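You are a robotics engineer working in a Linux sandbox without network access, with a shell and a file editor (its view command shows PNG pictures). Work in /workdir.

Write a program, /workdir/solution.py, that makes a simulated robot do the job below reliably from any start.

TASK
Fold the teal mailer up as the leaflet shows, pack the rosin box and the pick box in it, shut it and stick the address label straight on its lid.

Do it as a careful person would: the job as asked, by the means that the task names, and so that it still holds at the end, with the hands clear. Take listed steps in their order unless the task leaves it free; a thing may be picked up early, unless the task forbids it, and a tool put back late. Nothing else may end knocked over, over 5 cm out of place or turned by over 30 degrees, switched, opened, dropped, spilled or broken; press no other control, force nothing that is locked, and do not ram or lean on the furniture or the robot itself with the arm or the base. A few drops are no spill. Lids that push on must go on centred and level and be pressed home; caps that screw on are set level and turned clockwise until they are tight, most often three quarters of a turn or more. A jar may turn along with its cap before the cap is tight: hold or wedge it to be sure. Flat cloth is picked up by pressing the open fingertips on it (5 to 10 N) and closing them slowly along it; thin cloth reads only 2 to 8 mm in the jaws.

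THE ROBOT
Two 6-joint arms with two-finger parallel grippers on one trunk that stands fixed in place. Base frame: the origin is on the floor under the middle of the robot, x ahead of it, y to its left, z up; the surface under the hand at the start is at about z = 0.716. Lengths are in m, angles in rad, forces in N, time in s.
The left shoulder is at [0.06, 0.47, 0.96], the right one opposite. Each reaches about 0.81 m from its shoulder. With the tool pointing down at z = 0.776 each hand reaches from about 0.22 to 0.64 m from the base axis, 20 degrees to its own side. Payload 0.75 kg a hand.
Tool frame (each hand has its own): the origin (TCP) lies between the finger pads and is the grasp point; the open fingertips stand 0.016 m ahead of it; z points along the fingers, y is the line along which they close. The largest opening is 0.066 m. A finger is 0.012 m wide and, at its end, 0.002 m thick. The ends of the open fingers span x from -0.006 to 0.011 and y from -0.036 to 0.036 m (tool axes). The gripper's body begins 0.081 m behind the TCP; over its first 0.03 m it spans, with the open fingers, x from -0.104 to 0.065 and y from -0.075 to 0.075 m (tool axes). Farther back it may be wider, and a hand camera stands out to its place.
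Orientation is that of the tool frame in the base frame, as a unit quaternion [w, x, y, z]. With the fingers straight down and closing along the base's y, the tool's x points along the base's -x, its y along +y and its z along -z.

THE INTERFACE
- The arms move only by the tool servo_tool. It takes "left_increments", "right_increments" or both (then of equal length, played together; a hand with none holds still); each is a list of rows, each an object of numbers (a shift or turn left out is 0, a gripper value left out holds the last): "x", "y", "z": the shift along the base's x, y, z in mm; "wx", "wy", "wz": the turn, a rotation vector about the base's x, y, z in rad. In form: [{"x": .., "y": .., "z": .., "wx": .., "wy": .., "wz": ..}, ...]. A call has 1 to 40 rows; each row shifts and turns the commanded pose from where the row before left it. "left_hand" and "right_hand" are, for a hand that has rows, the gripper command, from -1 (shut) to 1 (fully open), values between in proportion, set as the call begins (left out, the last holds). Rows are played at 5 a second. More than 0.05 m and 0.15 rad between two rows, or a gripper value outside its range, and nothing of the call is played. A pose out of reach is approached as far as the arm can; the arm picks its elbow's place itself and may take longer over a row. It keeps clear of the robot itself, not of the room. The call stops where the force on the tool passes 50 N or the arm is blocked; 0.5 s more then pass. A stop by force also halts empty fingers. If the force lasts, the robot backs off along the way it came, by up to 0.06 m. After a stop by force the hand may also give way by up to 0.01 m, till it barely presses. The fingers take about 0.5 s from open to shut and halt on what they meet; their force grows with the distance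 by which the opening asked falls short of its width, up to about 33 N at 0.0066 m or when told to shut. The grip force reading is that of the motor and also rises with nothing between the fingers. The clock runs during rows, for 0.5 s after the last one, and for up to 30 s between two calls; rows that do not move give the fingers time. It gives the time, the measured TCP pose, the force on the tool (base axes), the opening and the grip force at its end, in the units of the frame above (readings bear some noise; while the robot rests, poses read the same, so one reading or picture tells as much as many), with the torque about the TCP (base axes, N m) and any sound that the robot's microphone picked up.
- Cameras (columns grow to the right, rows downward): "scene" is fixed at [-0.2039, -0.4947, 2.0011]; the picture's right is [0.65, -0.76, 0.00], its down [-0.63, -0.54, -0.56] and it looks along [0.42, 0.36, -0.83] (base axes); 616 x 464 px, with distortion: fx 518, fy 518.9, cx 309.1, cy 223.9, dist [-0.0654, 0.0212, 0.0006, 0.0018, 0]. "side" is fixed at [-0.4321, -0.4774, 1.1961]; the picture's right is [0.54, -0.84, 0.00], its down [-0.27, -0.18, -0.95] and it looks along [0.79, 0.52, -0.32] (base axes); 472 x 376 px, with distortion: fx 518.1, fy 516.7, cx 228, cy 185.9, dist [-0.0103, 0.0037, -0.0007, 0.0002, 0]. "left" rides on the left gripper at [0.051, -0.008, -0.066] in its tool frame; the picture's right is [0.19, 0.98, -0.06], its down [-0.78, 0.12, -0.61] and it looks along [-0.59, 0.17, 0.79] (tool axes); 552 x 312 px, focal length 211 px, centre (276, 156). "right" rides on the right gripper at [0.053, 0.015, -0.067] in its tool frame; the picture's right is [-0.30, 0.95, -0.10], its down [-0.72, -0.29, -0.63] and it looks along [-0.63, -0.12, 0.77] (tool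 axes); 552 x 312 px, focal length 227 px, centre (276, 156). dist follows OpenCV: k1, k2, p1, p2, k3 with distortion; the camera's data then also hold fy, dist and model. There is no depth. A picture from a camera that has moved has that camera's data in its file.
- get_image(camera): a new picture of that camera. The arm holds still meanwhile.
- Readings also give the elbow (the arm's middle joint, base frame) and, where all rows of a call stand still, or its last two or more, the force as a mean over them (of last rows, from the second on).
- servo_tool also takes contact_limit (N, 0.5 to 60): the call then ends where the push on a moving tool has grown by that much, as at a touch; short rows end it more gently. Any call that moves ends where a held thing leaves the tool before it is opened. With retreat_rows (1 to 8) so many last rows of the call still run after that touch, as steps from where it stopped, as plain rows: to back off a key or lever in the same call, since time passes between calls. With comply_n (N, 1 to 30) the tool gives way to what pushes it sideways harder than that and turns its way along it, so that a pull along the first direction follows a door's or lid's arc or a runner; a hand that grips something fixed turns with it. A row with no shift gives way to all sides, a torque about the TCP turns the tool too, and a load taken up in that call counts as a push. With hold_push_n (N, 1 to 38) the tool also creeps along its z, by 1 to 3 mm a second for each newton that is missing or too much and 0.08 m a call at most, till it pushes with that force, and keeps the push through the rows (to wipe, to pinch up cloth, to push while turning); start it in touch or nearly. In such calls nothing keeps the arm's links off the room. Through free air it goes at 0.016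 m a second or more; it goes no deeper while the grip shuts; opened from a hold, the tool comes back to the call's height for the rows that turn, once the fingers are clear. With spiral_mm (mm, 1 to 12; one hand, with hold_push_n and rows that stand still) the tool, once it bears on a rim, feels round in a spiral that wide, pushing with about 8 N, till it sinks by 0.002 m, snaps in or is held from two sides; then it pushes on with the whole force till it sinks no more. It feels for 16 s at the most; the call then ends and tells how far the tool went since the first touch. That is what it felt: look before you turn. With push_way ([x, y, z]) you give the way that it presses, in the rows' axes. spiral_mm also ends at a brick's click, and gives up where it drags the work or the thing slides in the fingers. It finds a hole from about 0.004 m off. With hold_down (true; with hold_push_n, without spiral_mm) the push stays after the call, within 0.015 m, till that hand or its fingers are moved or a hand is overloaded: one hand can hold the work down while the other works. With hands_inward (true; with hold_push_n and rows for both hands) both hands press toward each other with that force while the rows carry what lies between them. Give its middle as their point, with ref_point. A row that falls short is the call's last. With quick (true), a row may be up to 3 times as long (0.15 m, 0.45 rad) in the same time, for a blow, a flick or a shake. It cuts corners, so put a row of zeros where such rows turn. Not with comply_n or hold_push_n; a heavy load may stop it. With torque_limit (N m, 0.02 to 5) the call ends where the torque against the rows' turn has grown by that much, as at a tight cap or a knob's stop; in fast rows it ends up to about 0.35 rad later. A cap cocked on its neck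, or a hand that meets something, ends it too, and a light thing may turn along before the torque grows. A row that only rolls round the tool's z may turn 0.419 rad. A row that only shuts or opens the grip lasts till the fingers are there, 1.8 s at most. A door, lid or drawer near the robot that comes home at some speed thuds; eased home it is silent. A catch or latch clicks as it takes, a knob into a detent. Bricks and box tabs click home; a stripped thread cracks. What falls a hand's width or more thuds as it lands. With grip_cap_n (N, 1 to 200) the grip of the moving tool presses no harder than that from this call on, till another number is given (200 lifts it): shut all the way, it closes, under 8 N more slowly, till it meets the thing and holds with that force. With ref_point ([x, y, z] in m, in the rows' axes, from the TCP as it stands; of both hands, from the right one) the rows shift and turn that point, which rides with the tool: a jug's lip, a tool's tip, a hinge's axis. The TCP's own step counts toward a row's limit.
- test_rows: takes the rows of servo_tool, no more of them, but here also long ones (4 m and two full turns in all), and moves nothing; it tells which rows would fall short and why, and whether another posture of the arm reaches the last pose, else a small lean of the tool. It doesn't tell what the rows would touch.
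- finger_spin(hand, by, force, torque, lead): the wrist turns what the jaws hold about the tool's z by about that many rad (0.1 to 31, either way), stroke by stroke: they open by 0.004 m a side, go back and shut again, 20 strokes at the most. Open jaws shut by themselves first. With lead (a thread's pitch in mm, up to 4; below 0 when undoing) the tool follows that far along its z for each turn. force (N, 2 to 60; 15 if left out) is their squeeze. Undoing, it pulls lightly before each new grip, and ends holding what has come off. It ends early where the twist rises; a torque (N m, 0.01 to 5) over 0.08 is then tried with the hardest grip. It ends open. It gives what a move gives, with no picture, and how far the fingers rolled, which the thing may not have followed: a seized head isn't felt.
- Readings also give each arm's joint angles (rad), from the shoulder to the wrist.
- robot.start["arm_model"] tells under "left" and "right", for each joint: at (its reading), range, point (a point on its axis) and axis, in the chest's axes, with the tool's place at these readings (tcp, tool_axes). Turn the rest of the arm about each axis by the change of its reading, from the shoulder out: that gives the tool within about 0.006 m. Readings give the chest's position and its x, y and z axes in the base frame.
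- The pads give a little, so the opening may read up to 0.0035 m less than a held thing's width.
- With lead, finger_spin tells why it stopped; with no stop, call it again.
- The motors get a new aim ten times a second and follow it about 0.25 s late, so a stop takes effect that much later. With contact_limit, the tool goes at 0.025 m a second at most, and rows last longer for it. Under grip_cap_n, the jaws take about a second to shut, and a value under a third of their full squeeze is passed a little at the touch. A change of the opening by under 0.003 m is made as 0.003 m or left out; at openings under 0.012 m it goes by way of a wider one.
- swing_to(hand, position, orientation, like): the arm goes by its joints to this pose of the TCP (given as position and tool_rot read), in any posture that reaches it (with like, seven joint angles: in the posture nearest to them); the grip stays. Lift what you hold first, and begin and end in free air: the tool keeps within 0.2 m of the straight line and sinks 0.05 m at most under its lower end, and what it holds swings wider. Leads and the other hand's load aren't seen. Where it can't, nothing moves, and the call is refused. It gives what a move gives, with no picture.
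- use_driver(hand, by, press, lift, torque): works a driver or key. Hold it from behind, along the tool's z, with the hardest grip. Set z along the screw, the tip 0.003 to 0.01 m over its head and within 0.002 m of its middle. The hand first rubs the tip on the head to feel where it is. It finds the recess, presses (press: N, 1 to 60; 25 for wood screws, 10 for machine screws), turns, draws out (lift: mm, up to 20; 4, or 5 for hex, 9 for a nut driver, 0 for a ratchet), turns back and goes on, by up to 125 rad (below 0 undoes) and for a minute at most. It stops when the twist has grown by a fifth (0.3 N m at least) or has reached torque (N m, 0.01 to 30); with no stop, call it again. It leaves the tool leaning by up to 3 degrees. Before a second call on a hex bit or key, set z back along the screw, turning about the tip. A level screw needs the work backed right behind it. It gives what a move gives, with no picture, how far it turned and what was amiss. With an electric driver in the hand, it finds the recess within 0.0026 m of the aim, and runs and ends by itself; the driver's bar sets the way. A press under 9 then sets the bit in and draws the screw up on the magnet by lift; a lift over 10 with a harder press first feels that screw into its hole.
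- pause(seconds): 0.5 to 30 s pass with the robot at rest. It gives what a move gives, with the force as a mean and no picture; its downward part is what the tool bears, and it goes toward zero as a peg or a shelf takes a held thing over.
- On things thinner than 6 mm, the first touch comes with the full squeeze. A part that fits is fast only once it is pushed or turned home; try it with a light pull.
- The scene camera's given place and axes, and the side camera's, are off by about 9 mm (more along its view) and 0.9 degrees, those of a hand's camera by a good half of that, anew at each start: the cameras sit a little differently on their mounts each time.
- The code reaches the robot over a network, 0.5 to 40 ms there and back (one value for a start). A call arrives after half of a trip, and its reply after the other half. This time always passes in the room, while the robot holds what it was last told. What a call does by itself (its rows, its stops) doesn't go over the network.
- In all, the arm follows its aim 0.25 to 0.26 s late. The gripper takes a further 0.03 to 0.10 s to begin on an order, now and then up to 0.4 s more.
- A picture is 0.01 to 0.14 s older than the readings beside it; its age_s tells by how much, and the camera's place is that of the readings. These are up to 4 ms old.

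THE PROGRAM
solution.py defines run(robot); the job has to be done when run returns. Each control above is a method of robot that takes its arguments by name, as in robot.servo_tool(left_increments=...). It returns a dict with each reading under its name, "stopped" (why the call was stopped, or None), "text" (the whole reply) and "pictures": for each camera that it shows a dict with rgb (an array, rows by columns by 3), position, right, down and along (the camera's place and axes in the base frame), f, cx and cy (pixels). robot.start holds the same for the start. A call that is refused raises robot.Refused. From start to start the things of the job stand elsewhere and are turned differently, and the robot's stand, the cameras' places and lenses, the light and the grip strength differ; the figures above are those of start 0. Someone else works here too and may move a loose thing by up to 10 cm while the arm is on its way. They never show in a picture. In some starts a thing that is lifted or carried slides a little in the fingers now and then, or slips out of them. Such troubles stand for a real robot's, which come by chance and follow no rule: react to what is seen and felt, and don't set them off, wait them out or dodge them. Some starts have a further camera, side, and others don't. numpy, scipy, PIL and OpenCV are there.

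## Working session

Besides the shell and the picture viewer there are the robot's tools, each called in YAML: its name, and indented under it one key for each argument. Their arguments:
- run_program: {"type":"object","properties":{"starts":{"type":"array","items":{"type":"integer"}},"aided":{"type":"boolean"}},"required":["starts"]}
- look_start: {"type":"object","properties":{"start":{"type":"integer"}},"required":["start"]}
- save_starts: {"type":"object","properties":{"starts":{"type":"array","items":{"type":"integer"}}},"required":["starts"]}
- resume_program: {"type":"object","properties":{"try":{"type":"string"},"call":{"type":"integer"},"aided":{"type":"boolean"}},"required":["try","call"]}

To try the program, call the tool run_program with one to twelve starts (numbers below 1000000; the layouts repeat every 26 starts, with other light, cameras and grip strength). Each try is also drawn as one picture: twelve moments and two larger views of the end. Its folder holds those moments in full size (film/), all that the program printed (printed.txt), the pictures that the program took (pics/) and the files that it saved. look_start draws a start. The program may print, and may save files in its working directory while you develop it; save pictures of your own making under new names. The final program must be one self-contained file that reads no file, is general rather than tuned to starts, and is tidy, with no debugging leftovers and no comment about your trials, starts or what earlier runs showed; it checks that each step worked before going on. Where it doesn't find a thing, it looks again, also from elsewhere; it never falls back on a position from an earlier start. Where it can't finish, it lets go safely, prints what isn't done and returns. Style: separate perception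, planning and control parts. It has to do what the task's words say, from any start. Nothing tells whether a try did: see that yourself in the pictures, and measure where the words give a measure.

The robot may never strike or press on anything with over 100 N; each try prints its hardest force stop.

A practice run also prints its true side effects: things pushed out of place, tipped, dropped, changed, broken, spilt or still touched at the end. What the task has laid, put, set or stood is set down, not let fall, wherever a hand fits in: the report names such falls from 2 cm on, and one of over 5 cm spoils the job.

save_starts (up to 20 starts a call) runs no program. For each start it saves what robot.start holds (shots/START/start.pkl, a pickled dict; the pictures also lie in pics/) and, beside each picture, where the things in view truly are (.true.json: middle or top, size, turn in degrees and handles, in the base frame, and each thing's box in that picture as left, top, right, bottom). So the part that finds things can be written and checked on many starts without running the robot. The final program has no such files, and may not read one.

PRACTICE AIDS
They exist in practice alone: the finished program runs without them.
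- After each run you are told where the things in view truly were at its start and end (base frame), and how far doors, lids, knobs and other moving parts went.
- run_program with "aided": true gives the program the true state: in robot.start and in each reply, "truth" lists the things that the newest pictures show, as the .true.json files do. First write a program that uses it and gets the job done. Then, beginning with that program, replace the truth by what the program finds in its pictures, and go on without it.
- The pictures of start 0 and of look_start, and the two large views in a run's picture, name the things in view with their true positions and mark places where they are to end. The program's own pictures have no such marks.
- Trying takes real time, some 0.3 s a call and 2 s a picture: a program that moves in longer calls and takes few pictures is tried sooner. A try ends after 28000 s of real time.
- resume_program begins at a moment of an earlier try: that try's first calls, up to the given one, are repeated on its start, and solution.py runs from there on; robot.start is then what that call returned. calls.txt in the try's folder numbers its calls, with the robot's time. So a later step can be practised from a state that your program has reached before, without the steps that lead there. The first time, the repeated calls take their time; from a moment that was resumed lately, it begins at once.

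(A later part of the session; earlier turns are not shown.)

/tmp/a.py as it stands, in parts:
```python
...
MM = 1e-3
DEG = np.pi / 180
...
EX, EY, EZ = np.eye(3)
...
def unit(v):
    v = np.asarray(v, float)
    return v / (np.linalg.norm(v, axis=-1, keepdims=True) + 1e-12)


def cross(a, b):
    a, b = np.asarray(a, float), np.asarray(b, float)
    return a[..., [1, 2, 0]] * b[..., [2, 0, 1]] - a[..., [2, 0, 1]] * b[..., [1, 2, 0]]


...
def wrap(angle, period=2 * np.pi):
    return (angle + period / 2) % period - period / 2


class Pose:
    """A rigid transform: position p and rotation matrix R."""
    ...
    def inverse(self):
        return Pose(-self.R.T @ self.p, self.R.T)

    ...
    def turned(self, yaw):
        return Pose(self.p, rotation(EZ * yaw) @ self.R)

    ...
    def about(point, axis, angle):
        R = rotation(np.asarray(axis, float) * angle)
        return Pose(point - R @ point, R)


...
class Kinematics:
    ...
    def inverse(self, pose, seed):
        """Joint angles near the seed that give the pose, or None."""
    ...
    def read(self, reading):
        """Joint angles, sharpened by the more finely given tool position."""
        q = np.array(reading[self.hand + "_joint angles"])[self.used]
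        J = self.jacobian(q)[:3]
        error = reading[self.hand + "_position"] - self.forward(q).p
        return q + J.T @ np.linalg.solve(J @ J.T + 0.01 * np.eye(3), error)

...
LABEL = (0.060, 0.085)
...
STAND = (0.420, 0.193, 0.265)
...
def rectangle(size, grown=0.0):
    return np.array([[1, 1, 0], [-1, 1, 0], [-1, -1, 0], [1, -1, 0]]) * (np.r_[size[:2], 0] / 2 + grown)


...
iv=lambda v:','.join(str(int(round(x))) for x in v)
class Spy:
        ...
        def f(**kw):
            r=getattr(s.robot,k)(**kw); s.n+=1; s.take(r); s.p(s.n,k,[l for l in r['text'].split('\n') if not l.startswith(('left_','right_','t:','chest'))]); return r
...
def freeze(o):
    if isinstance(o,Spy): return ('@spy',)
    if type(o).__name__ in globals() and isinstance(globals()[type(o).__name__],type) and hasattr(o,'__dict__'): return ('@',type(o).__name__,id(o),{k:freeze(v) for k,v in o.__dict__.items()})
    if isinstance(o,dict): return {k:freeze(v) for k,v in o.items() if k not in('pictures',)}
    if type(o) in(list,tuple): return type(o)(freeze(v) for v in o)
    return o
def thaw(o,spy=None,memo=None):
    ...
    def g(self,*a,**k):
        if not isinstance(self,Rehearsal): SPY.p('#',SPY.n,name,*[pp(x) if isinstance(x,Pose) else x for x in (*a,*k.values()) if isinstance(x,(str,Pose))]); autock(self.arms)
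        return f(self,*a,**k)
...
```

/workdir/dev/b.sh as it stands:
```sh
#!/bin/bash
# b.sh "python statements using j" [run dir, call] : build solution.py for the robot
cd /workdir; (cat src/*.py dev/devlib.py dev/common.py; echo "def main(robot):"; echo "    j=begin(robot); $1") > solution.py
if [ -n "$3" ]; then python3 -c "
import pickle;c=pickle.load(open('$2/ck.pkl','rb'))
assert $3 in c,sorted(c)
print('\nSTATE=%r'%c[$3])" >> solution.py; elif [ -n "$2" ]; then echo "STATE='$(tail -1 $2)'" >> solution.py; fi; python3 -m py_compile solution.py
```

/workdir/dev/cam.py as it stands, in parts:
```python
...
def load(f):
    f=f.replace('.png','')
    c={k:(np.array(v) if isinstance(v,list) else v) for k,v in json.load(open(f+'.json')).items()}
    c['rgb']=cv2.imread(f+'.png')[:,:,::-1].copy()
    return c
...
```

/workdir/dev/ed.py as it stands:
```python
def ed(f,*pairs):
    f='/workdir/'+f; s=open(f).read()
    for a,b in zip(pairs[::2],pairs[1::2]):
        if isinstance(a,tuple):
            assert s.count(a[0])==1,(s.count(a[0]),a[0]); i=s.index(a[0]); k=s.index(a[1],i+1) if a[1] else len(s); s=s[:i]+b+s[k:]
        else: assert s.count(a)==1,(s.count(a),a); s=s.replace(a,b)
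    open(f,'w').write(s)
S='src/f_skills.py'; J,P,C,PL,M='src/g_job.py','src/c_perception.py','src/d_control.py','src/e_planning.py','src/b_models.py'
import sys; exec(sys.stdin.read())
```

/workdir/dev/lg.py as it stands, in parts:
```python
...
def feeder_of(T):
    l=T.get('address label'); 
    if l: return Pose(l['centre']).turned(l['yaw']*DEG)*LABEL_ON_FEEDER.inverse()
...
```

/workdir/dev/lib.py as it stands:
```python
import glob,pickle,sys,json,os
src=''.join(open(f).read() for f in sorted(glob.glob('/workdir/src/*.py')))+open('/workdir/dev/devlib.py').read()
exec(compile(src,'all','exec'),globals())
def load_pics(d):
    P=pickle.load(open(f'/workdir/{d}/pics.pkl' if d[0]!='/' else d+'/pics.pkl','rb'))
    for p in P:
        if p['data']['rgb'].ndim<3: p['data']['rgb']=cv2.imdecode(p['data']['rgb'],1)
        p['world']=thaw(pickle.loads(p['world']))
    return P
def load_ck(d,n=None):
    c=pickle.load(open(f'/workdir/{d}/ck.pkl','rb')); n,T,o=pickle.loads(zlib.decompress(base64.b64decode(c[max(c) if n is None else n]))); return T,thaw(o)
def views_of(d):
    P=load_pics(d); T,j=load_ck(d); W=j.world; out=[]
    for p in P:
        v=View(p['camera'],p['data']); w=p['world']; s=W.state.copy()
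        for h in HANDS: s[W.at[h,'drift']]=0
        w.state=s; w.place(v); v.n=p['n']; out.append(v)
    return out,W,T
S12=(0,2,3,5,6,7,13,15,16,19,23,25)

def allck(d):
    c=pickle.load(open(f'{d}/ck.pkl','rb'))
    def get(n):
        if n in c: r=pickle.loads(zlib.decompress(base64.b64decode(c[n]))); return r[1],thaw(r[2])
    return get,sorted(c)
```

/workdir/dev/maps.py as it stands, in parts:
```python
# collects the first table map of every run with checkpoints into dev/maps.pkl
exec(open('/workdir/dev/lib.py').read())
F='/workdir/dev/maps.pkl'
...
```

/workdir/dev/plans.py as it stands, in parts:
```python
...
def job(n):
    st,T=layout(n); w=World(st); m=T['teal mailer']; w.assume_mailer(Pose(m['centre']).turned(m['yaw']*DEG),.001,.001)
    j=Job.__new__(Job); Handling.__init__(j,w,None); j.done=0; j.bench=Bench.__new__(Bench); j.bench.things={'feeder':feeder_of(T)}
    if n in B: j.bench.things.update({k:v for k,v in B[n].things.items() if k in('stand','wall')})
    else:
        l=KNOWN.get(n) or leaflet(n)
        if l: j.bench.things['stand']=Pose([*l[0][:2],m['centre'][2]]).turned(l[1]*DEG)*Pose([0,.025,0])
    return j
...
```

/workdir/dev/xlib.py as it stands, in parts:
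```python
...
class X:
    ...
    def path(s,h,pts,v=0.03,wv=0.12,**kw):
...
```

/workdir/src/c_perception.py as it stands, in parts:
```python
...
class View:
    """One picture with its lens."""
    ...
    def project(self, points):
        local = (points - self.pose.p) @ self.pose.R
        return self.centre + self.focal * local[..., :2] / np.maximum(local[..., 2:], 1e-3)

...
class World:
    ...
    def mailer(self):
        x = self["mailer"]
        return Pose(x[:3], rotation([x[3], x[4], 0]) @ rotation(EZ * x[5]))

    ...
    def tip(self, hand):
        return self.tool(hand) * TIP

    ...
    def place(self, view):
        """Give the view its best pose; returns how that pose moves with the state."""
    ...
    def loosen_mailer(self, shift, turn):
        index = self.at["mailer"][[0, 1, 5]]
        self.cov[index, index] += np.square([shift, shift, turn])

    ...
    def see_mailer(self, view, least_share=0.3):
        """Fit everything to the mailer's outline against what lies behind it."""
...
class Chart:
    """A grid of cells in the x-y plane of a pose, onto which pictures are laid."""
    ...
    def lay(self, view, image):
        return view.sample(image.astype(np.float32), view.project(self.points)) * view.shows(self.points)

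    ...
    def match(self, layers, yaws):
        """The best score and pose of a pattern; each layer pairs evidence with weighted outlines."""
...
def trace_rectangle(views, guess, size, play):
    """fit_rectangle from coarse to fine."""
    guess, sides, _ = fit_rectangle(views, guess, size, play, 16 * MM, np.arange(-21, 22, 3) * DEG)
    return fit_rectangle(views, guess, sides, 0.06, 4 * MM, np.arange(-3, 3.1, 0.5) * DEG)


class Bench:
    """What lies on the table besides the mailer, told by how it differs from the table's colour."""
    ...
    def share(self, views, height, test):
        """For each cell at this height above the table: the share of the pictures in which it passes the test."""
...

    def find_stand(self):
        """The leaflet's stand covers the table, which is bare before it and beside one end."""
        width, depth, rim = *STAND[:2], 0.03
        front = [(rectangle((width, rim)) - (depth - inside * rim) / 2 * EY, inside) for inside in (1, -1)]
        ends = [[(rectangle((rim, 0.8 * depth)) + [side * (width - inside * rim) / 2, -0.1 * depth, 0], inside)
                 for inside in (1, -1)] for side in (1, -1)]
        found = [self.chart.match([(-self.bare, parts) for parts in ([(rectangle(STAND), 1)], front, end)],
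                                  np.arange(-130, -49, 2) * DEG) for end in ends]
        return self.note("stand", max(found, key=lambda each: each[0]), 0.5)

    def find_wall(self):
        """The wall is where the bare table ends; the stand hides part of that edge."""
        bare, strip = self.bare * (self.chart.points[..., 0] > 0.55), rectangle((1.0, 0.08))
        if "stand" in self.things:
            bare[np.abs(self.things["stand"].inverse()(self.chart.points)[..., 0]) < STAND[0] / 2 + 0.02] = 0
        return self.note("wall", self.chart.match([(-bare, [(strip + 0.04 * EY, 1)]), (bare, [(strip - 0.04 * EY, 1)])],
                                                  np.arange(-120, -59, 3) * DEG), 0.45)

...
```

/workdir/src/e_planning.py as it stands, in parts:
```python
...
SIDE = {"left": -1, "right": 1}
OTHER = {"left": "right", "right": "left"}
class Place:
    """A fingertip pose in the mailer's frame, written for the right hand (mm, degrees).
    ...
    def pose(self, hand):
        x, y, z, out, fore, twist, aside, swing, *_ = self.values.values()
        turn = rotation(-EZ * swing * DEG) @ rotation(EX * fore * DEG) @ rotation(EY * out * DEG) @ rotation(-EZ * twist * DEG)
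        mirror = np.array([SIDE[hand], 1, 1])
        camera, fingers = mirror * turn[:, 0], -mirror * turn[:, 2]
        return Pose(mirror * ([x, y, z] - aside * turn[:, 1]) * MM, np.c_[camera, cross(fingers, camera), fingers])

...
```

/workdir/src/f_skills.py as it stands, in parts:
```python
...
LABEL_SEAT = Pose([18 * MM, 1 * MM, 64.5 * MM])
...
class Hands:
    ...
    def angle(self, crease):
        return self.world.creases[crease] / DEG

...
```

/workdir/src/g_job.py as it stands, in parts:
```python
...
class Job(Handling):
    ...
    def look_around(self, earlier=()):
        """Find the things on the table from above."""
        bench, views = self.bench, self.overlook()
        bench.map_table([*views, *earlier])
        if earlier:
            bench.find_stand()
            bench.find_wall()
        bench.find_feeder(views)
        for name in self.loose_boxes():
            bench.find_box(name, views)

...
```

View /workdir/v/a.png

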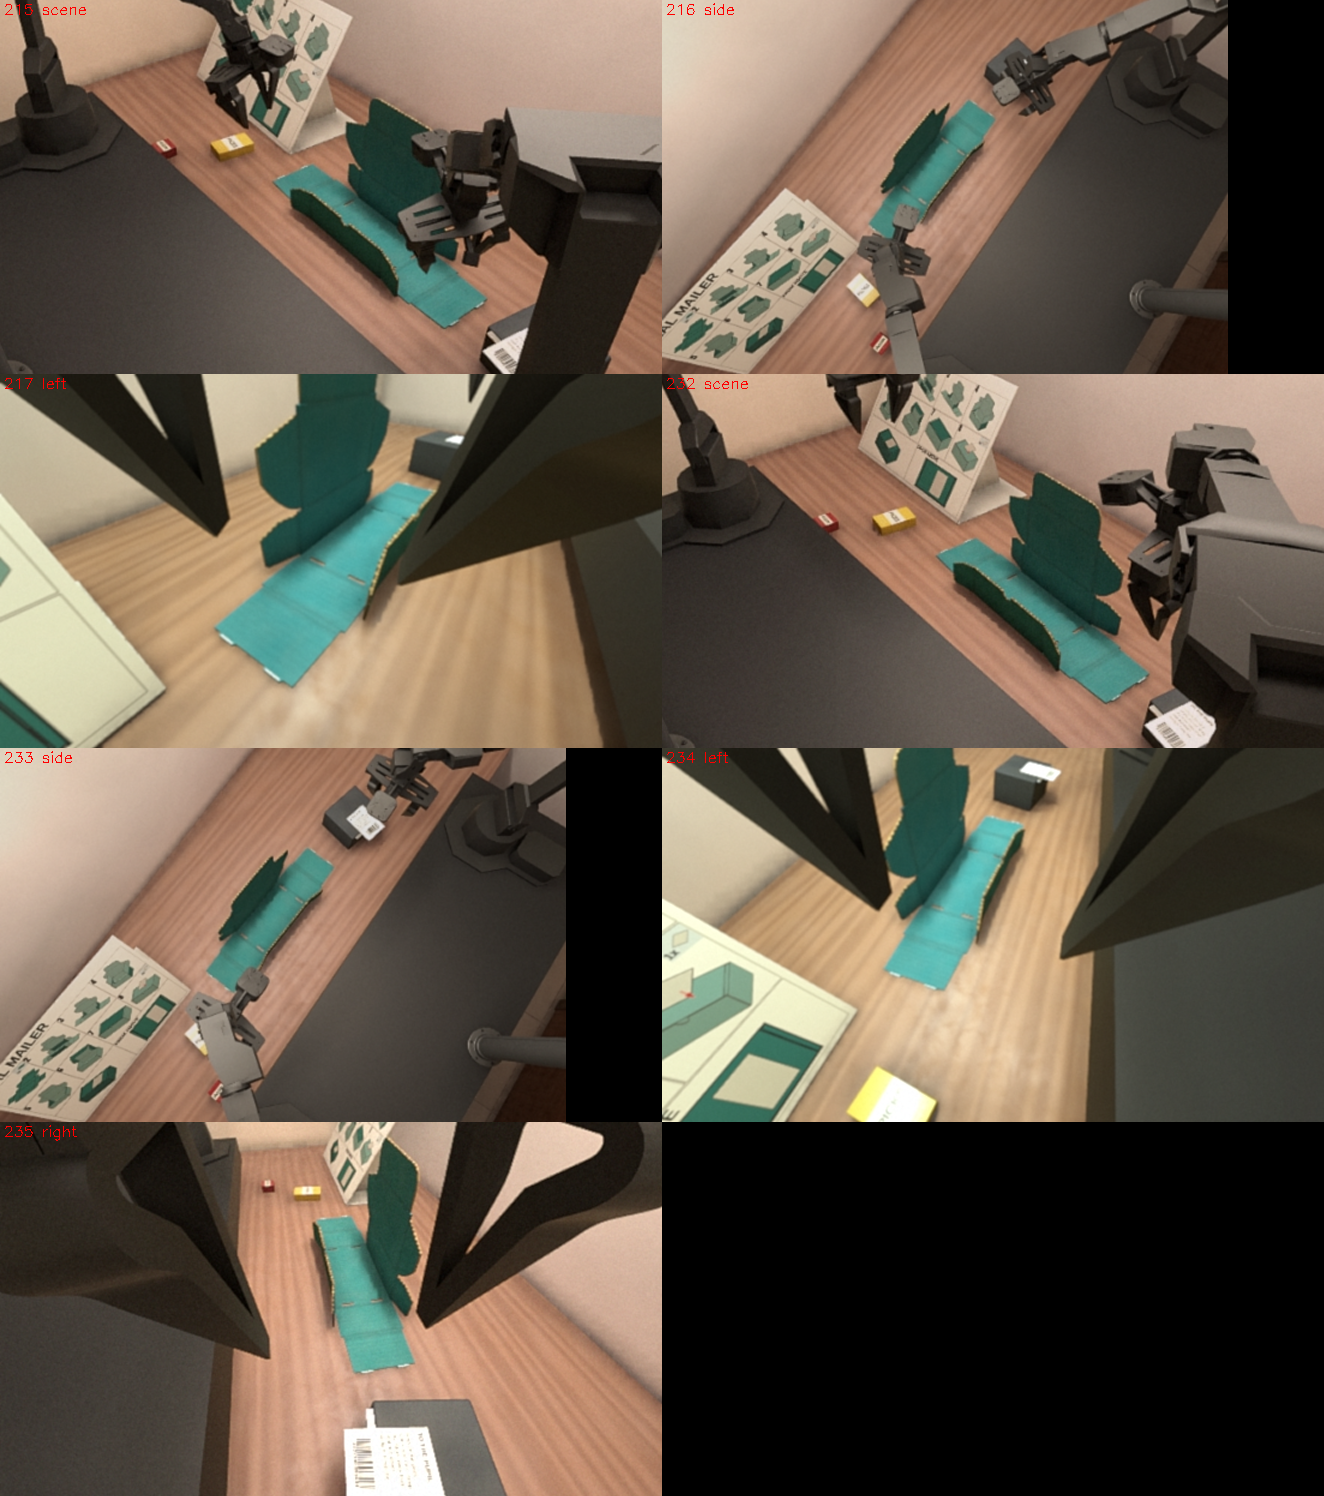

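```bash
cd /workdir && cat dev/maps.py dev/tstand.py; cat > /tmp/t.py <<'E'
exec(open('/workdir/dev/lib.py').read())
out=[]
for d in ['105_start114','103_start88','105_start80','105_start79']:
    get,ks=allck('runs/'+d); T,j=get([k for k in ks if k>54][0]); B=j.bench
    im=np.repeat(((B.bare+1)*127).astype('u1')[:,:,None],3,2).copy(); c=B.things['stand'](rectangle(STAND))[:,:2]-B.chart.points[0,0,:2]
    cv2.polylines(im,[(c/.004).astype(np.int32)],True,(0,0,255),1); out.append(im.transpose(1,0,2)[::-1,::-1]); print(d,B.wood)
cv2.imwrite('v/a.png',np.vstack([np.hstack(out[:2]),np.hstack(out[2:])]))
E
python3 /tmp/t.py
```

```text
# collects the first table map of every run with checkpoints into dev/maps.pkl
exec(open('/workdir/dev/lib.py').read())
F='/workdir/dev/maps.pkl'
M=pickle.load(open(F,'rb')) if os.path.exists(F) else {}
for n,b in pickle.load(open('/tmp/bench.pkl','rb')).items():
    b=thaw(b); M.setdefault(n,(b.bare.astype('f2'),b.world.table))
for d in sorted(glob.glob('runs/*_start*')):
    n=int(d.split('start')[1])
    if n in M or not os.path.exists(d+'/ck.pkl') or int(d[5:8])<58: continue
    try:
        get,ks=allck(d)
        for k in ks:
            j=get(k)[1]
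            if getattr(j,'bench',None) is not None and j.bench.bare is not None:
                M[n]=(j.bench.bare.astype('f2'),j.world.table); break
    except Exception as e: print(d,e)
pickle.dump(M,open(F,'wb')); print(sorted(M))
exec(open('/workdir/dev/lib.py').read())
M=pickle.load(open('/workdir/dev/maps.pkl','rb')); ims=[]
for n in sorted(M,key=lambda n:(n%26,n)):
    if sys.argv[1:] and str(n) not in sys.argv[1:]: continue
    b=Bench.__new__(Bench); b.things={}; b.bare=M[n][0].astype('f4'); b.chart=Chart.level(M[n][1]); sc={}
    def note(name,found,least): sc[name]=found[0]; return Bench.note(b,name,found,least)
    b.note=note; b.find_stand(); b.find_wall()
    print(n%26,n,*[f"{k} {sc[k]:.2f} {iv(p.p[:2]*1e3)}/{p.yaw/DEG:.0f}" for k,p in b.things.items()])
    im=cv2.cvtColor(((b.bare+1)*110).astype('u1'),cv2.COLOR_GRAY2BGR)
    px=lambda P:((P[:,:2]-b.chart.points[0,0,:2])/b.chart.cell).round().astype('i4')
    if 'stand' in b.things: cv2.polylines(im,[px(b.things['stand'](rectangle(STAND)))],True,(0,0,255),2)
    if 'wall' in b.things: cv2.polylines(im,[px(b.things['wall'](rectangle((3,0))))],True,(0,200,0),2)
    im=np.ascontiguousarray(im[::-1]); cv2.putText(im,f'{n%26}:{n}',(3,20),0,.7,(255,160,0),2); ims.append(cv2.resize(im,None,fx=.7,fy=.7,interpolation=cv2.INTER_AREA))
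C=min(10,len(ims)); ims+=[ims[0]*0]*(-len(ims)%C)
cv2.imwrite('/workdir/v/a.png',np.vstack([np.hstack(ims[i:i+C]) for i in range(0,len(ims),C)]))
105_start114 {'scene': array([0.10792542, 0.09818268], dtype=float32), 'side': array([0.24433899, 0.16043663], dtype=float32), 'left': array([0.19691086, 0.286016  ], dtype=float32), 'right': array([0.29287624, 0.21154594], dtype=float32)}
103_start88 {'scene': array([0.19017792, 0.75808334], dtype=float32), 'side': array([0.19583368, 0.5121479 ], dtype=float32), 'left': array([0.24028611, 0.79337144], dtype=float32), 'right': array([0.196208 , 0.7591486], dtype=float32)}
105_start80 {'scene': array([0.32858276, 0.19880724], dtype=float32), 'side': array([0.23294067, 0.22340345], dtype=float32), 'left': array([0.16043615, 0.26083183], dtype=float32), 'right': array([0.27306557, 0.19332314], dtype=float32)}
105_start79 {'scene': array([0.32791662, 0.2876811 ], dtype=float32), 'side': array([0.30114007, 0.33722425], dtype=float32), 'left': array([0.27422857, 0.2367394 ], dtype=float32), 'right': array([0.22335553, 0.35810685], dtype=float32)}
```

View /workdir/v/a.png

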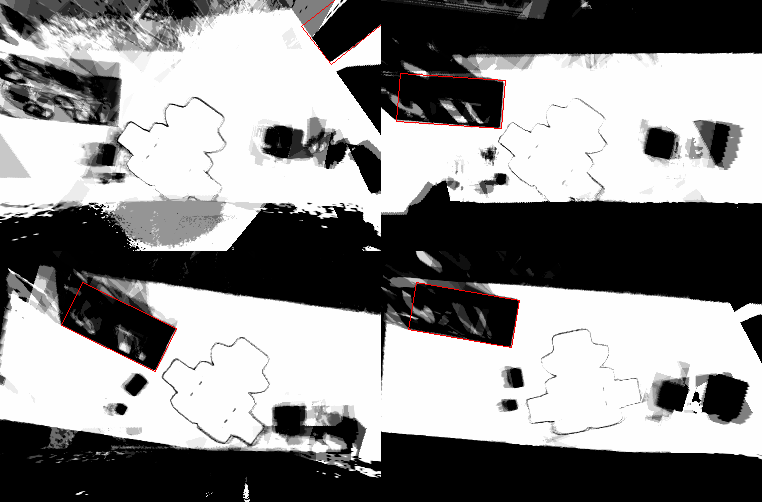

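```bash
cd /workdir && python3 dev/ed.py <<'E'
ed(P,('    def find_stand(','        width, depth, rim'),'''    def find_stand(self, views):
        """The leaflet's stand shows teal drawings and covers the table, which is bare before it and beside one end."""
        drawings = cv2.dilate(np.float32(self.share(views, 0.05, lambda view: view.teal_votes > 0) > 0.08), np.ones((15, 15)))
''','''        found = [self.chart.match([(-self.bare, parts) for parts in ([(rectangle(STAND), 1)], front, end)],
''','''        whole = [(rectangle(STAND), 1)]
        found = [self.chart.match([(drawings, whole), *[(-self.bare, parts) for parts in (whole, front, end)]],
''')
ed(J,'bench.find_stand()','bench.find_stand(views)')
E
cat > dev/mkover.py <<'E'
# first overlook views (+ table map) of runs -> dev/over/N.pkl
exec(open('/workdir/dev/lib.py').read())
os.makedirs('dev/over',exist_ok=True)
for d in sorted(glob.glob('runs/1*_start*')):
    n=int(d.split('start')[1])
    if os.path.exists(f'dev/over/{n}.pkl') or not os.path.exists(d+'/pics.pkl') or not os.path.exists(d+'/ck.pkl'): continue
    m=re.search(r'# (\d+) look_around',open(d+'/log.txt').read())
    if not m or int(m[1])>70: continue
    a=int(m[1]); get,ks=allck(d); j=next(j for j in (get(k)[1] for k in ks if k>a+14) if j.bench.bare is not None)
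    P=[p for p in pickle.load(open(d+'/pics.pkl','rb')) if a<p['n']<=a+14+len(j.world.fixed)]; V=[]
    for p in P:
        v=View(p['camera'],{**p['data'],'rgb':cv2.imdecode(p['data']['rgb'],1)}); thaw(pickle.loads(p['world'])).place(v); V.append((p['camera'],p['data'],v.pose.p,v.pose.R))
    pickle.dump((V,freeze(j.bench),P[-1]['truth']),open(f'dev/over/{n}.pkl','wb')); print(n,end=' ',flush=True)
E
cat > dev/tstand.py <<'E'
exec(open('/workdir/dev/lib.py').read())
ims=[]
for n in sorted([int(f[:-4]) for f in os.listdir('dev/over')],key=lambda n:(n%26,n)):
    if sys.argv[1:] and str(n) not in sys.argv[1:]: continue
    V,b,T=pickle.load(open(f'dev/over/{n}.pkl','rb')); b=thaw(b); b.things={}; sc={}; vs=[]
    for c,d,p,R in V: v=View(c,{**d,'rgb':cv2.imdecode(d['rgb'],1)}); v.pose=Pose(p,R); vs.append(v)
    def note(name,found,least): sc[name]=found[0]; return Bench.note(b,name,found,least)
    b.note=note; b.find_stand(vs); b.find_wall()
    print(n%26,n,*[f"{k} {sc[k]:.2f} {iv(p.p[:2]*1e3)}/{p.yaw/DEG:.0f}" for k,p in b.things.items()])
    im=cv2.cvtColor(((b.bare+1)*110).astype('u1'),cv2.COLOR_GRAY2BGR)
    px=lambda P:((P[:,:2]-b.chart.points[0,0,:2])/b.chart.cell).round().astype('i4')
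    if 'stand' in b.things: cv2.polylines(im,[px(b.things['stand'](rectangle(STAND)))],True,(0,0,255),2)
    if 'wall' in b.things: cv2.polylines(im,[px(b.things['wall'](rectangle((3,0))))],True,(0,200,0),2)
    im=np.ascontiguousarray(im[::-1]); cv2.putText(im,f'{n%26}:{n}',(3,20),0,.7,(255,160,0),2); ims.append(cv2.resize(im,None,fx=.55,fy=.55,interpolation=cv2.INTER_AREA))
C=min(11,len(ims)); ims+=[ims[0]*0]*(-len(ims)%C)
cv2.imwrite('/workdir/v/a.png',np.vstack([np.hstack(ims[i:i+C]) for i in range(0,len(ims),C)]))
E
python3 dev/mkover.py; python3 dev/tstand.py
```

```text
101 52 54 62 32 55 56 57 61 66 72 97 123 127 58 59 63 64 65 68 77 88 114 153 78 79 80 81 86 93 95 96 0 52 stand 1.19 766,352/-104 wall 0.81 742,-380/-105
0 78 stand 1.20 766,352/-104 wall 0.56 802,-352/-99
1 79 stand 1.29 698,432/-100 wall 0.81 778,-260/-96
2 54 stand 1.21 650,284/-116 wall 0.67 762,-300/-99
2 80 stand 1.29 650,288/-116 wall 0.67 754,-356/-99
3 55 stand 1.06 762,316/-106
3 81 stand 1.17 754,312/-106 wall 0.46 866,-284/-93
4 56 stand 1.13 534,484/-76 wall 0.56 826,-240/-84
5 57 stand 1.29 662,372/-90 wall 0.85 802,-280/-99
6 32 stand 1.16 538,396/-90 wall 0.71 726,-332/-93
6 58 stand 1.23 526,392/-90 wall 0.82 718,-256/-93
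7 59 stand 1.24 534,452/-90 wall 0.67 750,-96/-84
8 86 stand 1.21 574,472/-80 wall 0.62 814,-228/-81
9 61 stand 1.24 574,488/-78 wall 0.75 826,-180/-87
10 62 stand 1.27 558,492/-94 wall 0.93 750,-260/-90
10 88 stand 1.22 550,484/-94 wall 0.90 738,-260/-90
10 114 stand 0.85 562,492/-96
11 63 stand 1.24 662,424/-98 wall 0.58 770,-316/-99
12 64 stand 1.04 550,544/-94 wall 0.81 810,-84/-87
13 65 stand 1.21 558,560/-76 wall 0.64 858,-56/-78
14 66 stand 1.18 750,380/-104 wall 0.68 758,-352/-99
15 93 stand 1.09 570,608/-90 wall 0.83 858,-116/-81
16 68 stand 1.27 554,492/-90 wall 0.82 802,-192/-81
17 95 stand 1.25 594,516/-78 wall 0.80 866,-172/-81
18 96 stand 1.21 606,440/-74 wall 0.83 790,-260/-90
19 97 stand 1.21 758,508/-104 wall 0.56 802,-260/-99
19 123 stand 1.16 762,504/-106 wall 0.90 754,-256/-102
20 72 stand 1.22 586,428/-98 wall 0.71 718,-136/-96
23 101 stand 1.18 746,344/-98 wall 0.78 750,-272/-105
23 127 stand 1.22 746,336/-98 wall 0.70 774,-168/-105
23 153 stand 1.23 750,328/-98 wall 0.74 750,-252/-105
25 77 stand 1.15 506,532/-90 wall 0.80 846,-184/-78
```

View /workdir/v/a.png

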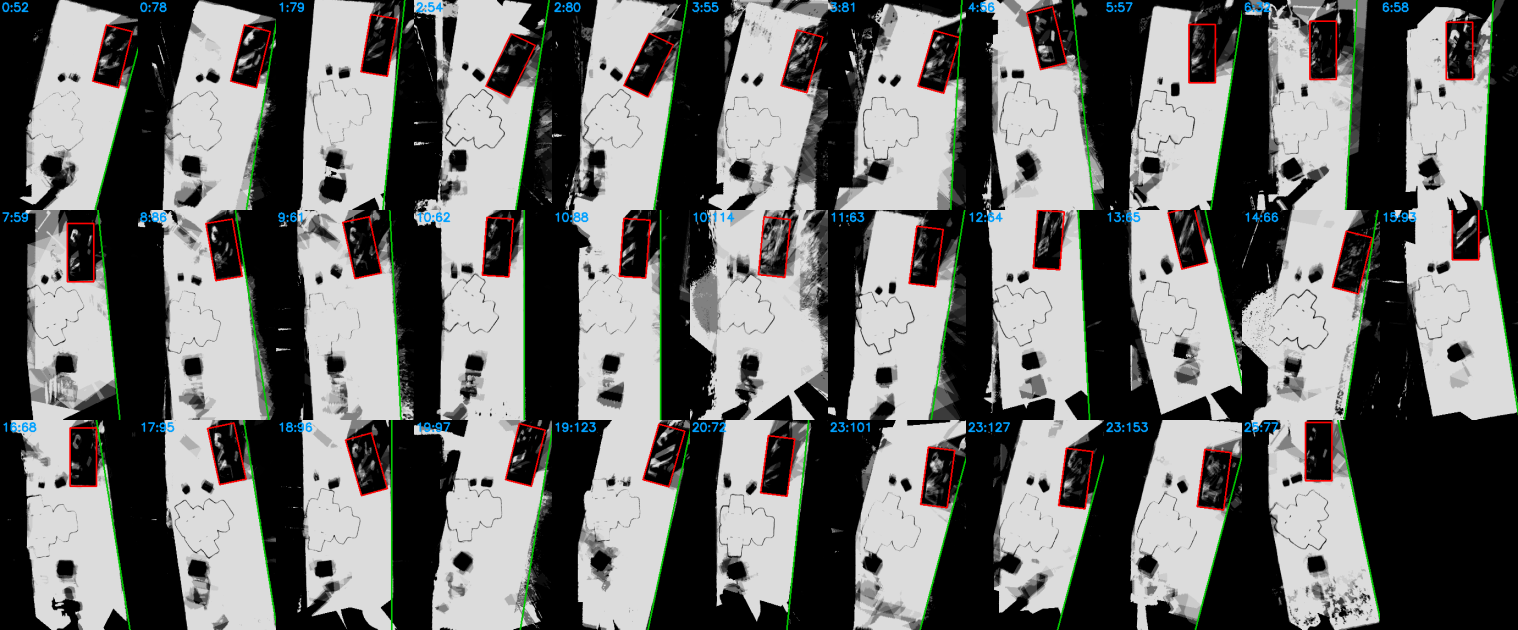

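```bash
cd /workdir; cat dev/lab2.py; python3 dev/lab2.py 105
```

```text
import re,sys,glob,numpy as np
for d in sorted(glob.glob('runs/*_start*')):
    if int(d[5:8])<int(sys.argv[1]): continue
    try: L=open(d+'/log.txt').read().split('\n')
    except: continue
    i=[k for k,l in enumerate(L) if l.startswith('#') and 'lay_label' in l]
    if not i: continue
    m=a=None; out=[]; tacked=False
    for k,l in enumerate(L):
        r=re.search(r' M(\d+),(-?\d+),\d+/(-?\d+)',l)
        if r and (k<=i[0] or not m): m=int(r[3])
        r=re.search(r' A(\d+),(-?\d+),(\d+)/(-?\d+)(?:/t(\d+))?',l)
        if r: a=r
        if k>i[0] and m:
            if 'note feeder' in l: out=[l.split('err')[-1]]
            elif r and not tacked: out.append(f"{(int(r[4])-m+90)%180-90}t{r[5] or 0}")
            if re.search(r' w(40|39)\.',l) and len(out)>3 and not tacked: tacked=True
    if a and m: print(d[5:].replace('_start',':'),L[i[0]].split()[-1][0],*out,'|',(int(a[4])-m+90)%180-90)
105:114 r  4,1,1/2 -12t0 -11t34 -1t31 -1t32 -2t14 -2t14 2t14 2t15 2t6 | 3
105:153 l  -4,2,2/-2 -20t21 -22t52 10t33 10t32 11t15 11t15 0t15 1t14 0t14 0t15 0t2 | 0
105:79 r  0,2,3/1 -21t0 -24t46 -3t30 -3t13 -3t13 3t14 1t6 1t7 | 2
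105:80 r  3,4,0/0 15t0 15t46 0t31 -1t15 -1t15 2t15 3t15 1t14 1t15 2t5 | 3
105:86 r  0,-2,3/0 7t0 9t34 2t32 1t15 1t15 -2t4 -2t5 | -1
105:93 r  -5,-2,2/-1 30t0 32t27 4t32 1t14 2t15 1t15 -1t2 | -1
105:95 r  -3,-1,0/0 -11t0 -12t46 -2t32 -2t14 -2t14 -2t14 1t15 1t15 1t8 | 1
105:96 r  -4,-2,1/1 14t0 12t46 -3t31 -2t31 -1t14 -1t14 -1t14 2t14 2t14 2t14 2t6 | 3
```

```bash
cd /workdir && cat > dev/mkair.py <<'E'
exec(open('/workdir/dev/lib.py').read())
F='dev/air.pkl'; out=pickle.load(open(F,'rb')) if os.path.exists(F) else {}
for d in sorted(sum([glob.glob('runs/'+a+'*') for a in sys.argv[1:]],[])):
    m=re.search(r'# (\d+) lay_label (\w+)',open(d+'/log.txt').read())
    if not m or d in out: continue
    P=[p for p in pickle.load(open(d+'/pics.pkl','rb')) if p['n']>int(m[1]) and p['camera']==OTHER[m[2]]]; out[d]=[]
    for p in P:
        w=thaw(pickle.loads(p['world'])); t=(w.mailer*LABEL_SEAT).inverse()*w.tip(p['camera'])
        if np.linalg.norm(t.p[:2])<.05: out[d].append({**p,'hand':m[2]})
pickle.dump(out,open(F,'wb'))
E
cat > dev/tair.py <<'E'
exec(open('/workdir/dev/lib.py').read())
A=pickle.load(open('dev/air.pkl','rb')); ims=[]
for d,P in A.items():
    o=[]
    for k,p in enumerate(P):
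        w=thaw(pickle.loads(p['world'])); v=View(p['camera'],{**p['data'],'rgb':cv2.imdecode(p['data']['rgb'],1)}); w.place(v); w.loosen_mailer(2*MM,.015); w.see_mailer(v)
        t,m=p['truth']['address label'],p['truth']['teal mailer']; hand=p['hand']; air=t['tilt']>8
        corner=Place(18,-36,36).pose(hand).p; seat=w.mailer*LABEL_SEAT; r=[]
        for dy,ang in ((.7,14),(.2,14),(1.2,14)) if air else ((0,0),):
            droop=Pose.about(corner,cross(EZ,unit([-SIDE[hand],dy,0])),ang*DEG)*Pose(corner*EZ) if air else Pose()
            pose,size,plain=trace_rectangle([v],seat*droop,LABEL,.08); r.append(f"{wrap((pose*droop.inverse()).yaw/DEG-t['yaw'],180):.1f}({plain:.2f})")
            if dy==.7 and P[k+1]['truth']['address label']['tilt']<=8:
                im=cv2.resize(cv2.imdecode(p['data']['rgb'],1)[:,:,::-1],None,fx=2,fy=2,interpolation=cv2.INTER_CUBIC); u=v.project(pose(rectangle(size)))*2+.5
                cv2.polylines(im,[u.astype('i4')],True,(0,0,255),1); c=u.mean(0); ims.append(cv2.getRectSubPix(im,(380,340),tuple(c))[::-1,::-1])
        o.append(f"[M{w.mailer.yaw/DEG-m['yaw']:.1f} "+' '.join(r)+']')
    print(d[5:].replace('_start',':'),*o)
ims+=[ims[0]*0]*(-len(ims)%4); cv2.imwrite('v/a.png',np.vstack([np.hstack(ims[i:i+4]) for i in range(0,len(ims),4)]))
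E
python3 dev/mkair.py 105; python3 dev/tair.py
```

```text
105:114 [M0.1 -2.4(0.89) 0.6(0.88) -1.9(0.85)] [M0.1 -1.9(0.87) 1.6(0.87) -1.9(0.84)] [M0.9 -1.6(1.00)] [M0.9 -1.6(1.00)]
105:153 [M0.4 0.4(0.92) -0.6(0.93) 1.4(0.92)] [M0.6 2.1(0.94) -0.4(0.94) 2.1(0.91)] [M0.5 1.5(0.93) -1.0(0.92) 2.0(0.92)] [M0.0 -1.0(1.00)] [M-0.0 -1.0(1.00)]
105:79 [M1.0 -1.5(0.90) 1.0(0.91) -2.0(0.87)] [M1.0 -1.0(0.83) -0.0(0.86) -2.5(0.78)] [M1.1 -1.4(1.00)] [M1.3 -1.2(1.00)]
105:80 [M1.2 -1.3(0.69) 1.7(0.69) -3.3(0.68)] [M1.5 -1.0(0.87) 2.0(0.86) -1.0(0.84)] [M1.5 1.0(0.77) 2.5(0.81) -0.5(0.77)] [M1.6 -1.4(0.87) 0.6(0.88) -1.9(0.85)] [M1.4 -2.1(1.00)] [M1.2 -2.3(1.00)]
105:86 [M0.4 -0.1(0.67) 0.9(0.63) -2.1(0.62)] [M1.0 -1.0(1.00)] [M1.3 -0.7(1.00)]
105:93 [M-0.1 -0.6(0.81) 1.4(0.84) -0.6(0.82)] [M-0.7 -1.2(1.00)] [M-0.8 -1.3(1.00)]
105:95 [M0.0 -1.5(0.87) 0.0(0.87) -3.0(0.86)] [M0.3 -0.7(0.88) 0.8(0.88) -2.7(0.87)] [M0.0 -1.5(1.00)] [M-0.1 -1.6(1.00)]
105:96 [M0.2 -1.8(0.63) 1.7(0.61) -2.8(0.61)] [M0.2 -1.8(0.84) 0.7(0.83) -2.8(0.83)] [M0.2 -1.3(0.70) 0.2(0.68) -3.3(0.70)] [M0.2 -2.3(0.67) 1.7(0.68) -2.8(0.65)] [M-0.1 -1.6(1.00)] [M0.2 -1.3(1.00)]
```

View /workdir/v/a.png

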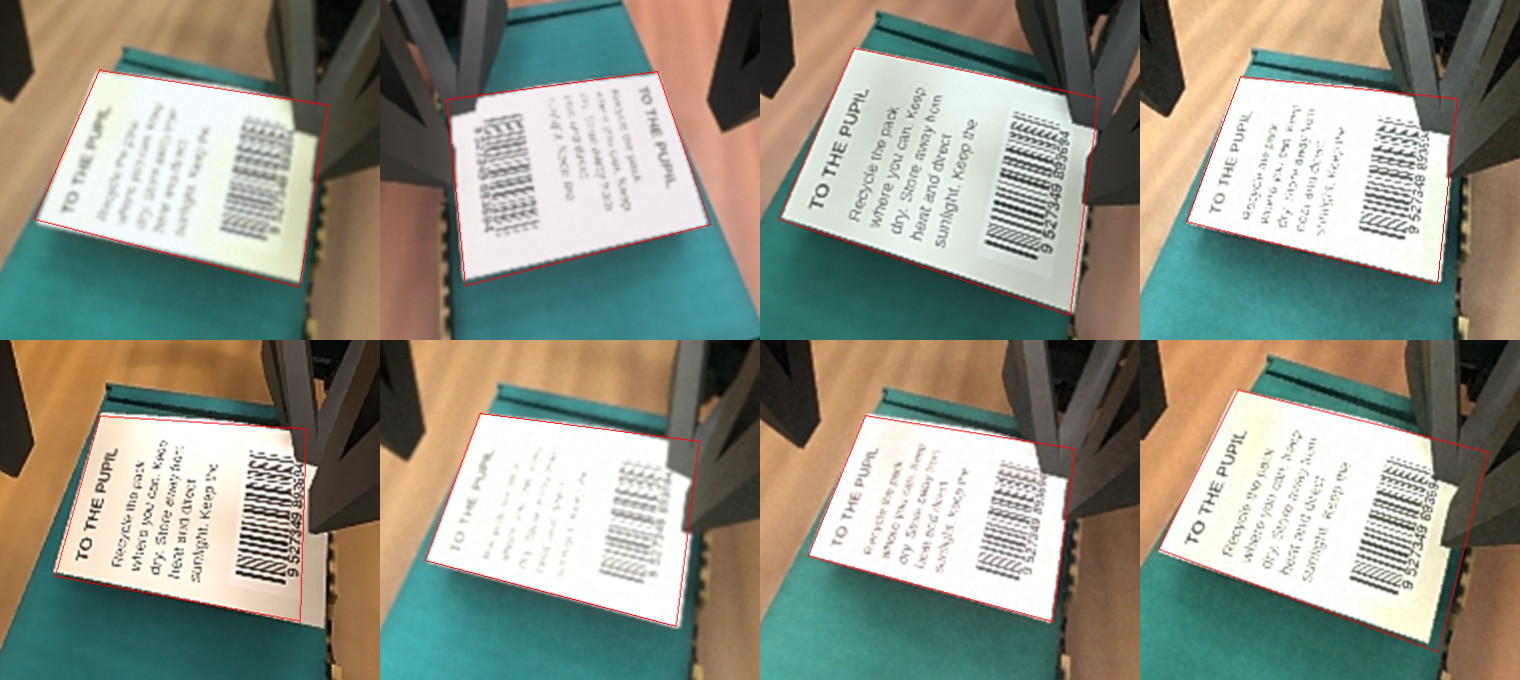

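```bash
cd /workdir && cat > /tmp/t.py <<'E'
exec(open('/workdir/dev/lib.py').read())
A=pickle.load(open('dev/air.pkl','rb')); ims=[]
for d,P in A.items():
    p=P[-1]; w=thaw(pickle.loads(p['world'])); v=View(p['camera'],{**p['data'],'rgb':cv2.imdecode(p['data']['rgb'],1)}); w.place(v); w.loosen_mailer(2*MM,.015); w.see_mailer(v)
    t,m=p['truth']['address label'],p['truth']['teal mailer']; pose,size,_=trace_rectangle([v],w.mailer*LABEL_SEAT,LABEL,.08)
    c=Chart(w.mailer*Pose([0,0,.0645]),(.105,.07),.0005); im=np.stack([c.lay(v,v.rgb[...,k]) for k in (2,1,0)],2).clip(0,255).astype('u1').copy()
    for x in (-94.7,-12,48,94.7): im[::3,int((x+105)*2)]=(0,0,255)
    for y in (-55.5,-41.5,43.5,55.5): im[int((y+70)*2),::3]=(0,0,255)
    im=np.ascontiguousarray(im[::-1]); cv2.putText(im,f"{d[14:]} true {(t['yaw']-m['yaw']+90)%180-90:.0f} seen {(pose.yaw-w.mailer.yaw)/DEG:.1f}",(3,16),0,.6,(255,255,0),2); ims.append(im); print(d,t,size.round(4))
ims+=[ims[0]*0]*(-len(ims)%3); cv2.imwrite('v/a.png',np.vstack([np.hstack(ims[i:i+3]) for i in range(0,len(ims),3)]))
E
python3 /tmp/t.py
```

```text
runs/105_start114 {'name': 'address label', 'centre': [0.397, -0.001, 0.787], 'size': [0.06, 0.085, 0.0], 'yaw': -87.0, 'tilt': 3, 'foot_top_z': [0.785, 0.789]} [0.06  0.084]
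runs/105_start153 {'name': 'address label', 'centre': [0.397, 0.003, 0.789], 'size': [0.06, 0.085, 0.0], 'yaw': -91.0, 'tilt': 3, 'foot_top_z': [0.787, 0.792]} [0.06  0.086]
runs/105_start79 {'name': 'address label', 'centre': [0.392, -0.01, 0.787], 'size': [0.06, 0.085, 0.0], 'yaw': -85.0, 'tilt': 3, 'foot_top_z': [0.785, 0.79]} [0.06  0.084]
runs/105_start80 {'name': 'address label', 'centre': [0.392, 0.007, 0.793], 'size': [0.06, 0.085, 0.0], 'yaw': -87.0, 'tilt': 3, 'foot_top_z': [0.79, 0.795]} [0.06  0.084]
runs/105_start86 {'name': 'address label', 'centre': [0.402, -0.007, 0.783], 'size': [0.06, 0.085, 0.0], 'yaw': -90.0, 'tilt': 3, 'foot_top_z': [0.781, 0.786]} [0.06  0.084]
runs/105_start93 {'name': 'address label', 'centre': [0.395, 0.021, 0.784], 'size': [0.06, 0.085, 0.0], 'yaw': -91.0, 'tilt': 3, 'foot_top_z': [0.782, 0.785]} [0.062 0.084]
runs/105_start95 {'name': 'address label', 'centre': [0.395, 0.022, 0.793], 'size': [0.06, 0.085, 0.0], 'yaw': -89.0, 'tilt': 3, 'foot_top_z': [0.791, 0.795]} [0.06  0.084]
runs/105_start96 {'name': 'address label', 'centre': [0.412, 0.014, 0.775], 'size': [0.06, 0.085, 0.0], 'yaw': -88.0, 'tilt': 3, 'foot_top_z': [0.773, 0.777]} [0.06  0.084]
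```

View /workdir/v/a.png

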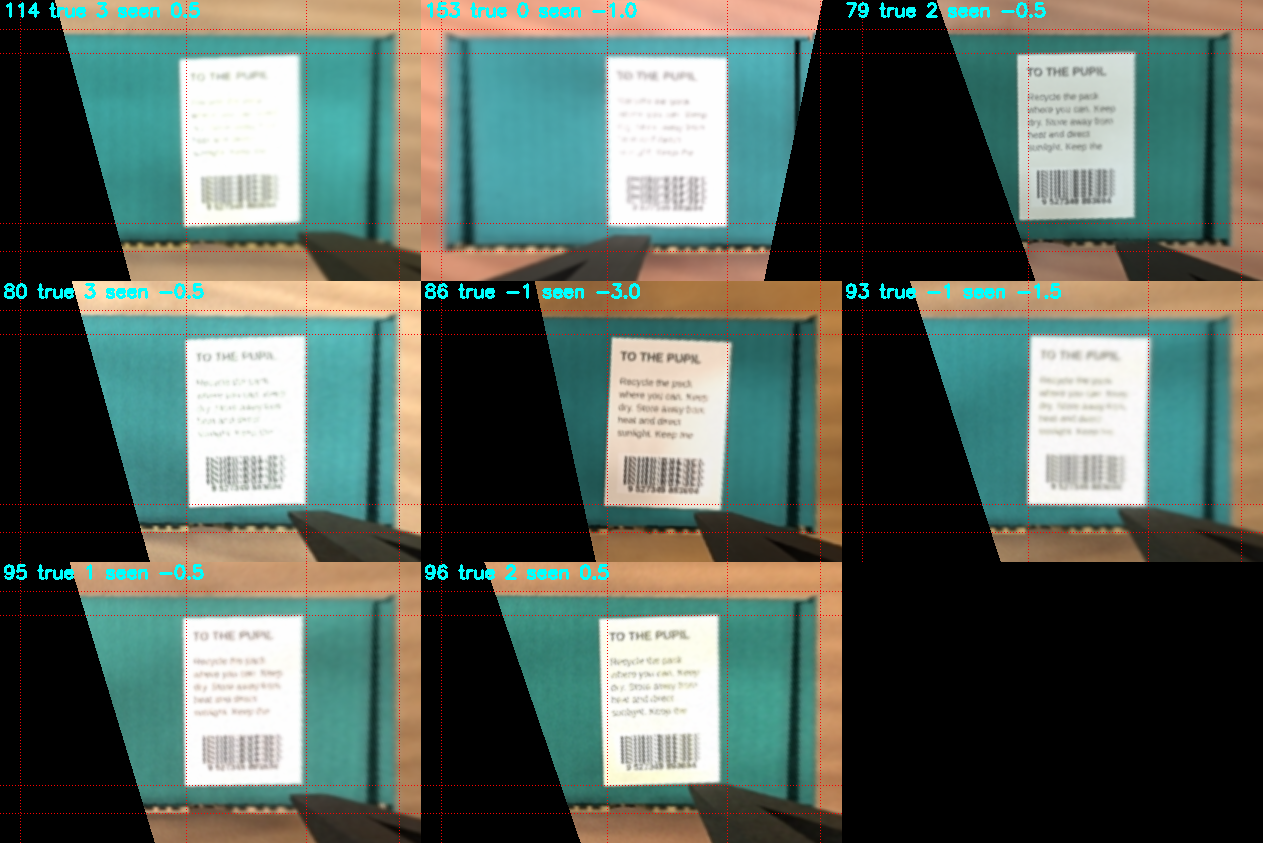

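```bash
cd /workdir && cat > /tmp/t.py <<'E'
exec(open('/workdir/dev/lib.py').read())
A=pickle.load(open('dev/air.pkl','rb')); ims=[]
def square(view,pose,mode):
    chart = Chart(pose*Pose(14*MM*EY), (38*MM,36*MM), 1 * MM)
    paper = cv2.morphologyEx(chart.lay(view, view.rgb.min(axis=2)), cv2.MORPH_CLOSE, np.ones((7, 7)))
    gy,gx=np.gradient(cv2.GaussianBlur(paper,(0,0),1.5)); g=(gx+1j*gy)[5:-3,3:-3]
    a=np.angle(g**4)/4; w=np.abs(g)**2*(np.abs(a)<10*DEG)
    if mode=='long': w*=np.abs(g.real)>np.abs(g.imag)
    if mode=='short': w*=np.abs(g.real)<np.abs(g.imag)
    return pose.turned(np.average(a,weights=w+1e-9))
for d,P in A.items():
    o=[]
    for k,p in enumerate(P):
        t,m=p['truth']['address label'],p['truth']['teal mailer']; hand=p['hand']; air=t['tilt']>8
        if air and P[k+1]['truth']['address label']['tilt']>8 or k==len(P)-2 and not air: continue
        w=thaw(pickle.loads(p['world'])); v=View(p['camera'],{**p['data'],'rgb':cv2.imdecode(p['data']['rgb'],1)}); w.place(v); w.loosen_mailer(2*MM,.015); w.see_mailer(v)
        corner=Place(18,-36,36).pose(hand).p; seat=w.mailer*LABEL_SEAT; r=[]
        for dy,ang in ((.7,14),(.4,14)) if air else ((0,0),):
            droop=Pose.about(corner,cross(EZ,unit([-SIDE[hand],dy,0])),ang*DEG)*Pose(corner*EZ) if air else Pose()
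            pose,size,plain=trace_rectangle([v],seat*droop,LABEL,.08)
            r.append('/'.join(f"{wrap((q*droop.inverse()).yaw-w.mailer.yaw)/DEG:.1f}" for q in (pose,square(v,pose,''),square(v,pose,'long'),square(v,pose,'short'))))
        o.append(f"[true {wrap(t['yaw']-m['yaw'],180):.0f}: "+'  '.join(r)+']')
    print(d[5:].replace('_start',':'),*o)
E
python3 /tmp/t.py
```

```text
105:114 [true 2: 0.0/1.8/1.7/2.2  2.0/2.8/3.0/1.7] [true 3: 0.5/1.5/1.1/2.2]
105:153 [true 0: 1.0/0.0/0.1/-0.0  -1.5/-0.8/-1.0/0.2] [true 0: -1.0/-0.0/0.2/-0.5]
105:79 [true 3: 1.0/0.7/0.6/1.4  1.5/1.6/1.6/1.2] [true 2: -0.5/0.7/0.4/1.4]
105:80 [true 1: -2.0/-1.4/-1.5/-0.8  -1.5/-0.4/-0.3/-1.4] [true 3: -0.5/1.1/0.7/2.0]
105:86 [true 1: 0.5/-0.4/-0.4/-0.3  0.5/0.3/0.5/-0.7] [true -1: -3.0/-2.6/-2.8/-2.2]
105:93 [true 1: 0.5/0.6/0.6/0.4  2.0/1.5/1.8/0.0] [true -1: -1.5/-1.3/-1.5/-1.0]
105:95 [true 1: 0.0/-0.7/-0.8/-0.1  0.0/0.2/0.4/-0.5] [true 1: -0.5/0.5/0.3/1.2]
105:96 [true 2: -0.5/0.3/0.2/0.7  1.0/1.1/1.3/0.3] [true 2: 0.5/1.4/1.2/1.8]
```

```bash
cd /workdir; rm -rf /tmp/src_bak11; cp -r src /tmp/src_bak11; dev/b.sh "j.work()"; python3 dev/hh.py 2>&1 | tail -20
```

```text
   29 mm right at 0,-35,82 part -117,-25,-123 other at -87,-4,69 shut_lid 1826
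   29 mm right at 0,-35,82 part -117,-25,-123 other at -87,-4,69 shut_lid 1827
   26 mm right at 0,-37,99 part -117,-25,-109 other at -87,-4,69 shut_lid 1830
shut the lid left
   26 mm left at 0,-12,102 part -117,6,-109 other at 87,-4,69 shut_lid 1820
   26 mm left at 0,-17,94 part -117,25,-109 other at 87,-4,69 shut_lid 1822
   26 mm left at 0,-17,94 part -117,25,-109 other at 87,-4,69 shut_lid 1822
   29 mm left at 0,-35,82 part -117,25,-123 other at 87,-4,69 shut_lid 1826
   29 mm left at 0,-35,82 part -117,25,-123 other at 87,-4,69 shut_lid 1827
   26 mm left at 0,-37,99 part -117,25,-109 other at 87,-4,69 shut_lid 1830
find the label right
lay the label on the lid right
   22 mm left at 0,1,139 part -10,-40,-15 other at 36,-35,116 line_up_label 2004
   22 mm right at 36,-35,116 part 5,34,0 other at 0,1,139 line_up_label 2006
   27 mm right at 36,-35,101 part 5,34,0 other at 0,1,139 lay_label 2024
   18 mm left at 3,7,86 part -8,-26,-10 other at 36,-35,68 lay_label 2025
   18 mm left at 3,8,64 part -15,-34,-29 other at 36,-35,68 lay_label 2026
press the label down left
   29 mm left at 14,-5,116 part -117,-25,-150 other at 225,-72,150 press_label 2041
see that the label is straight left
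```

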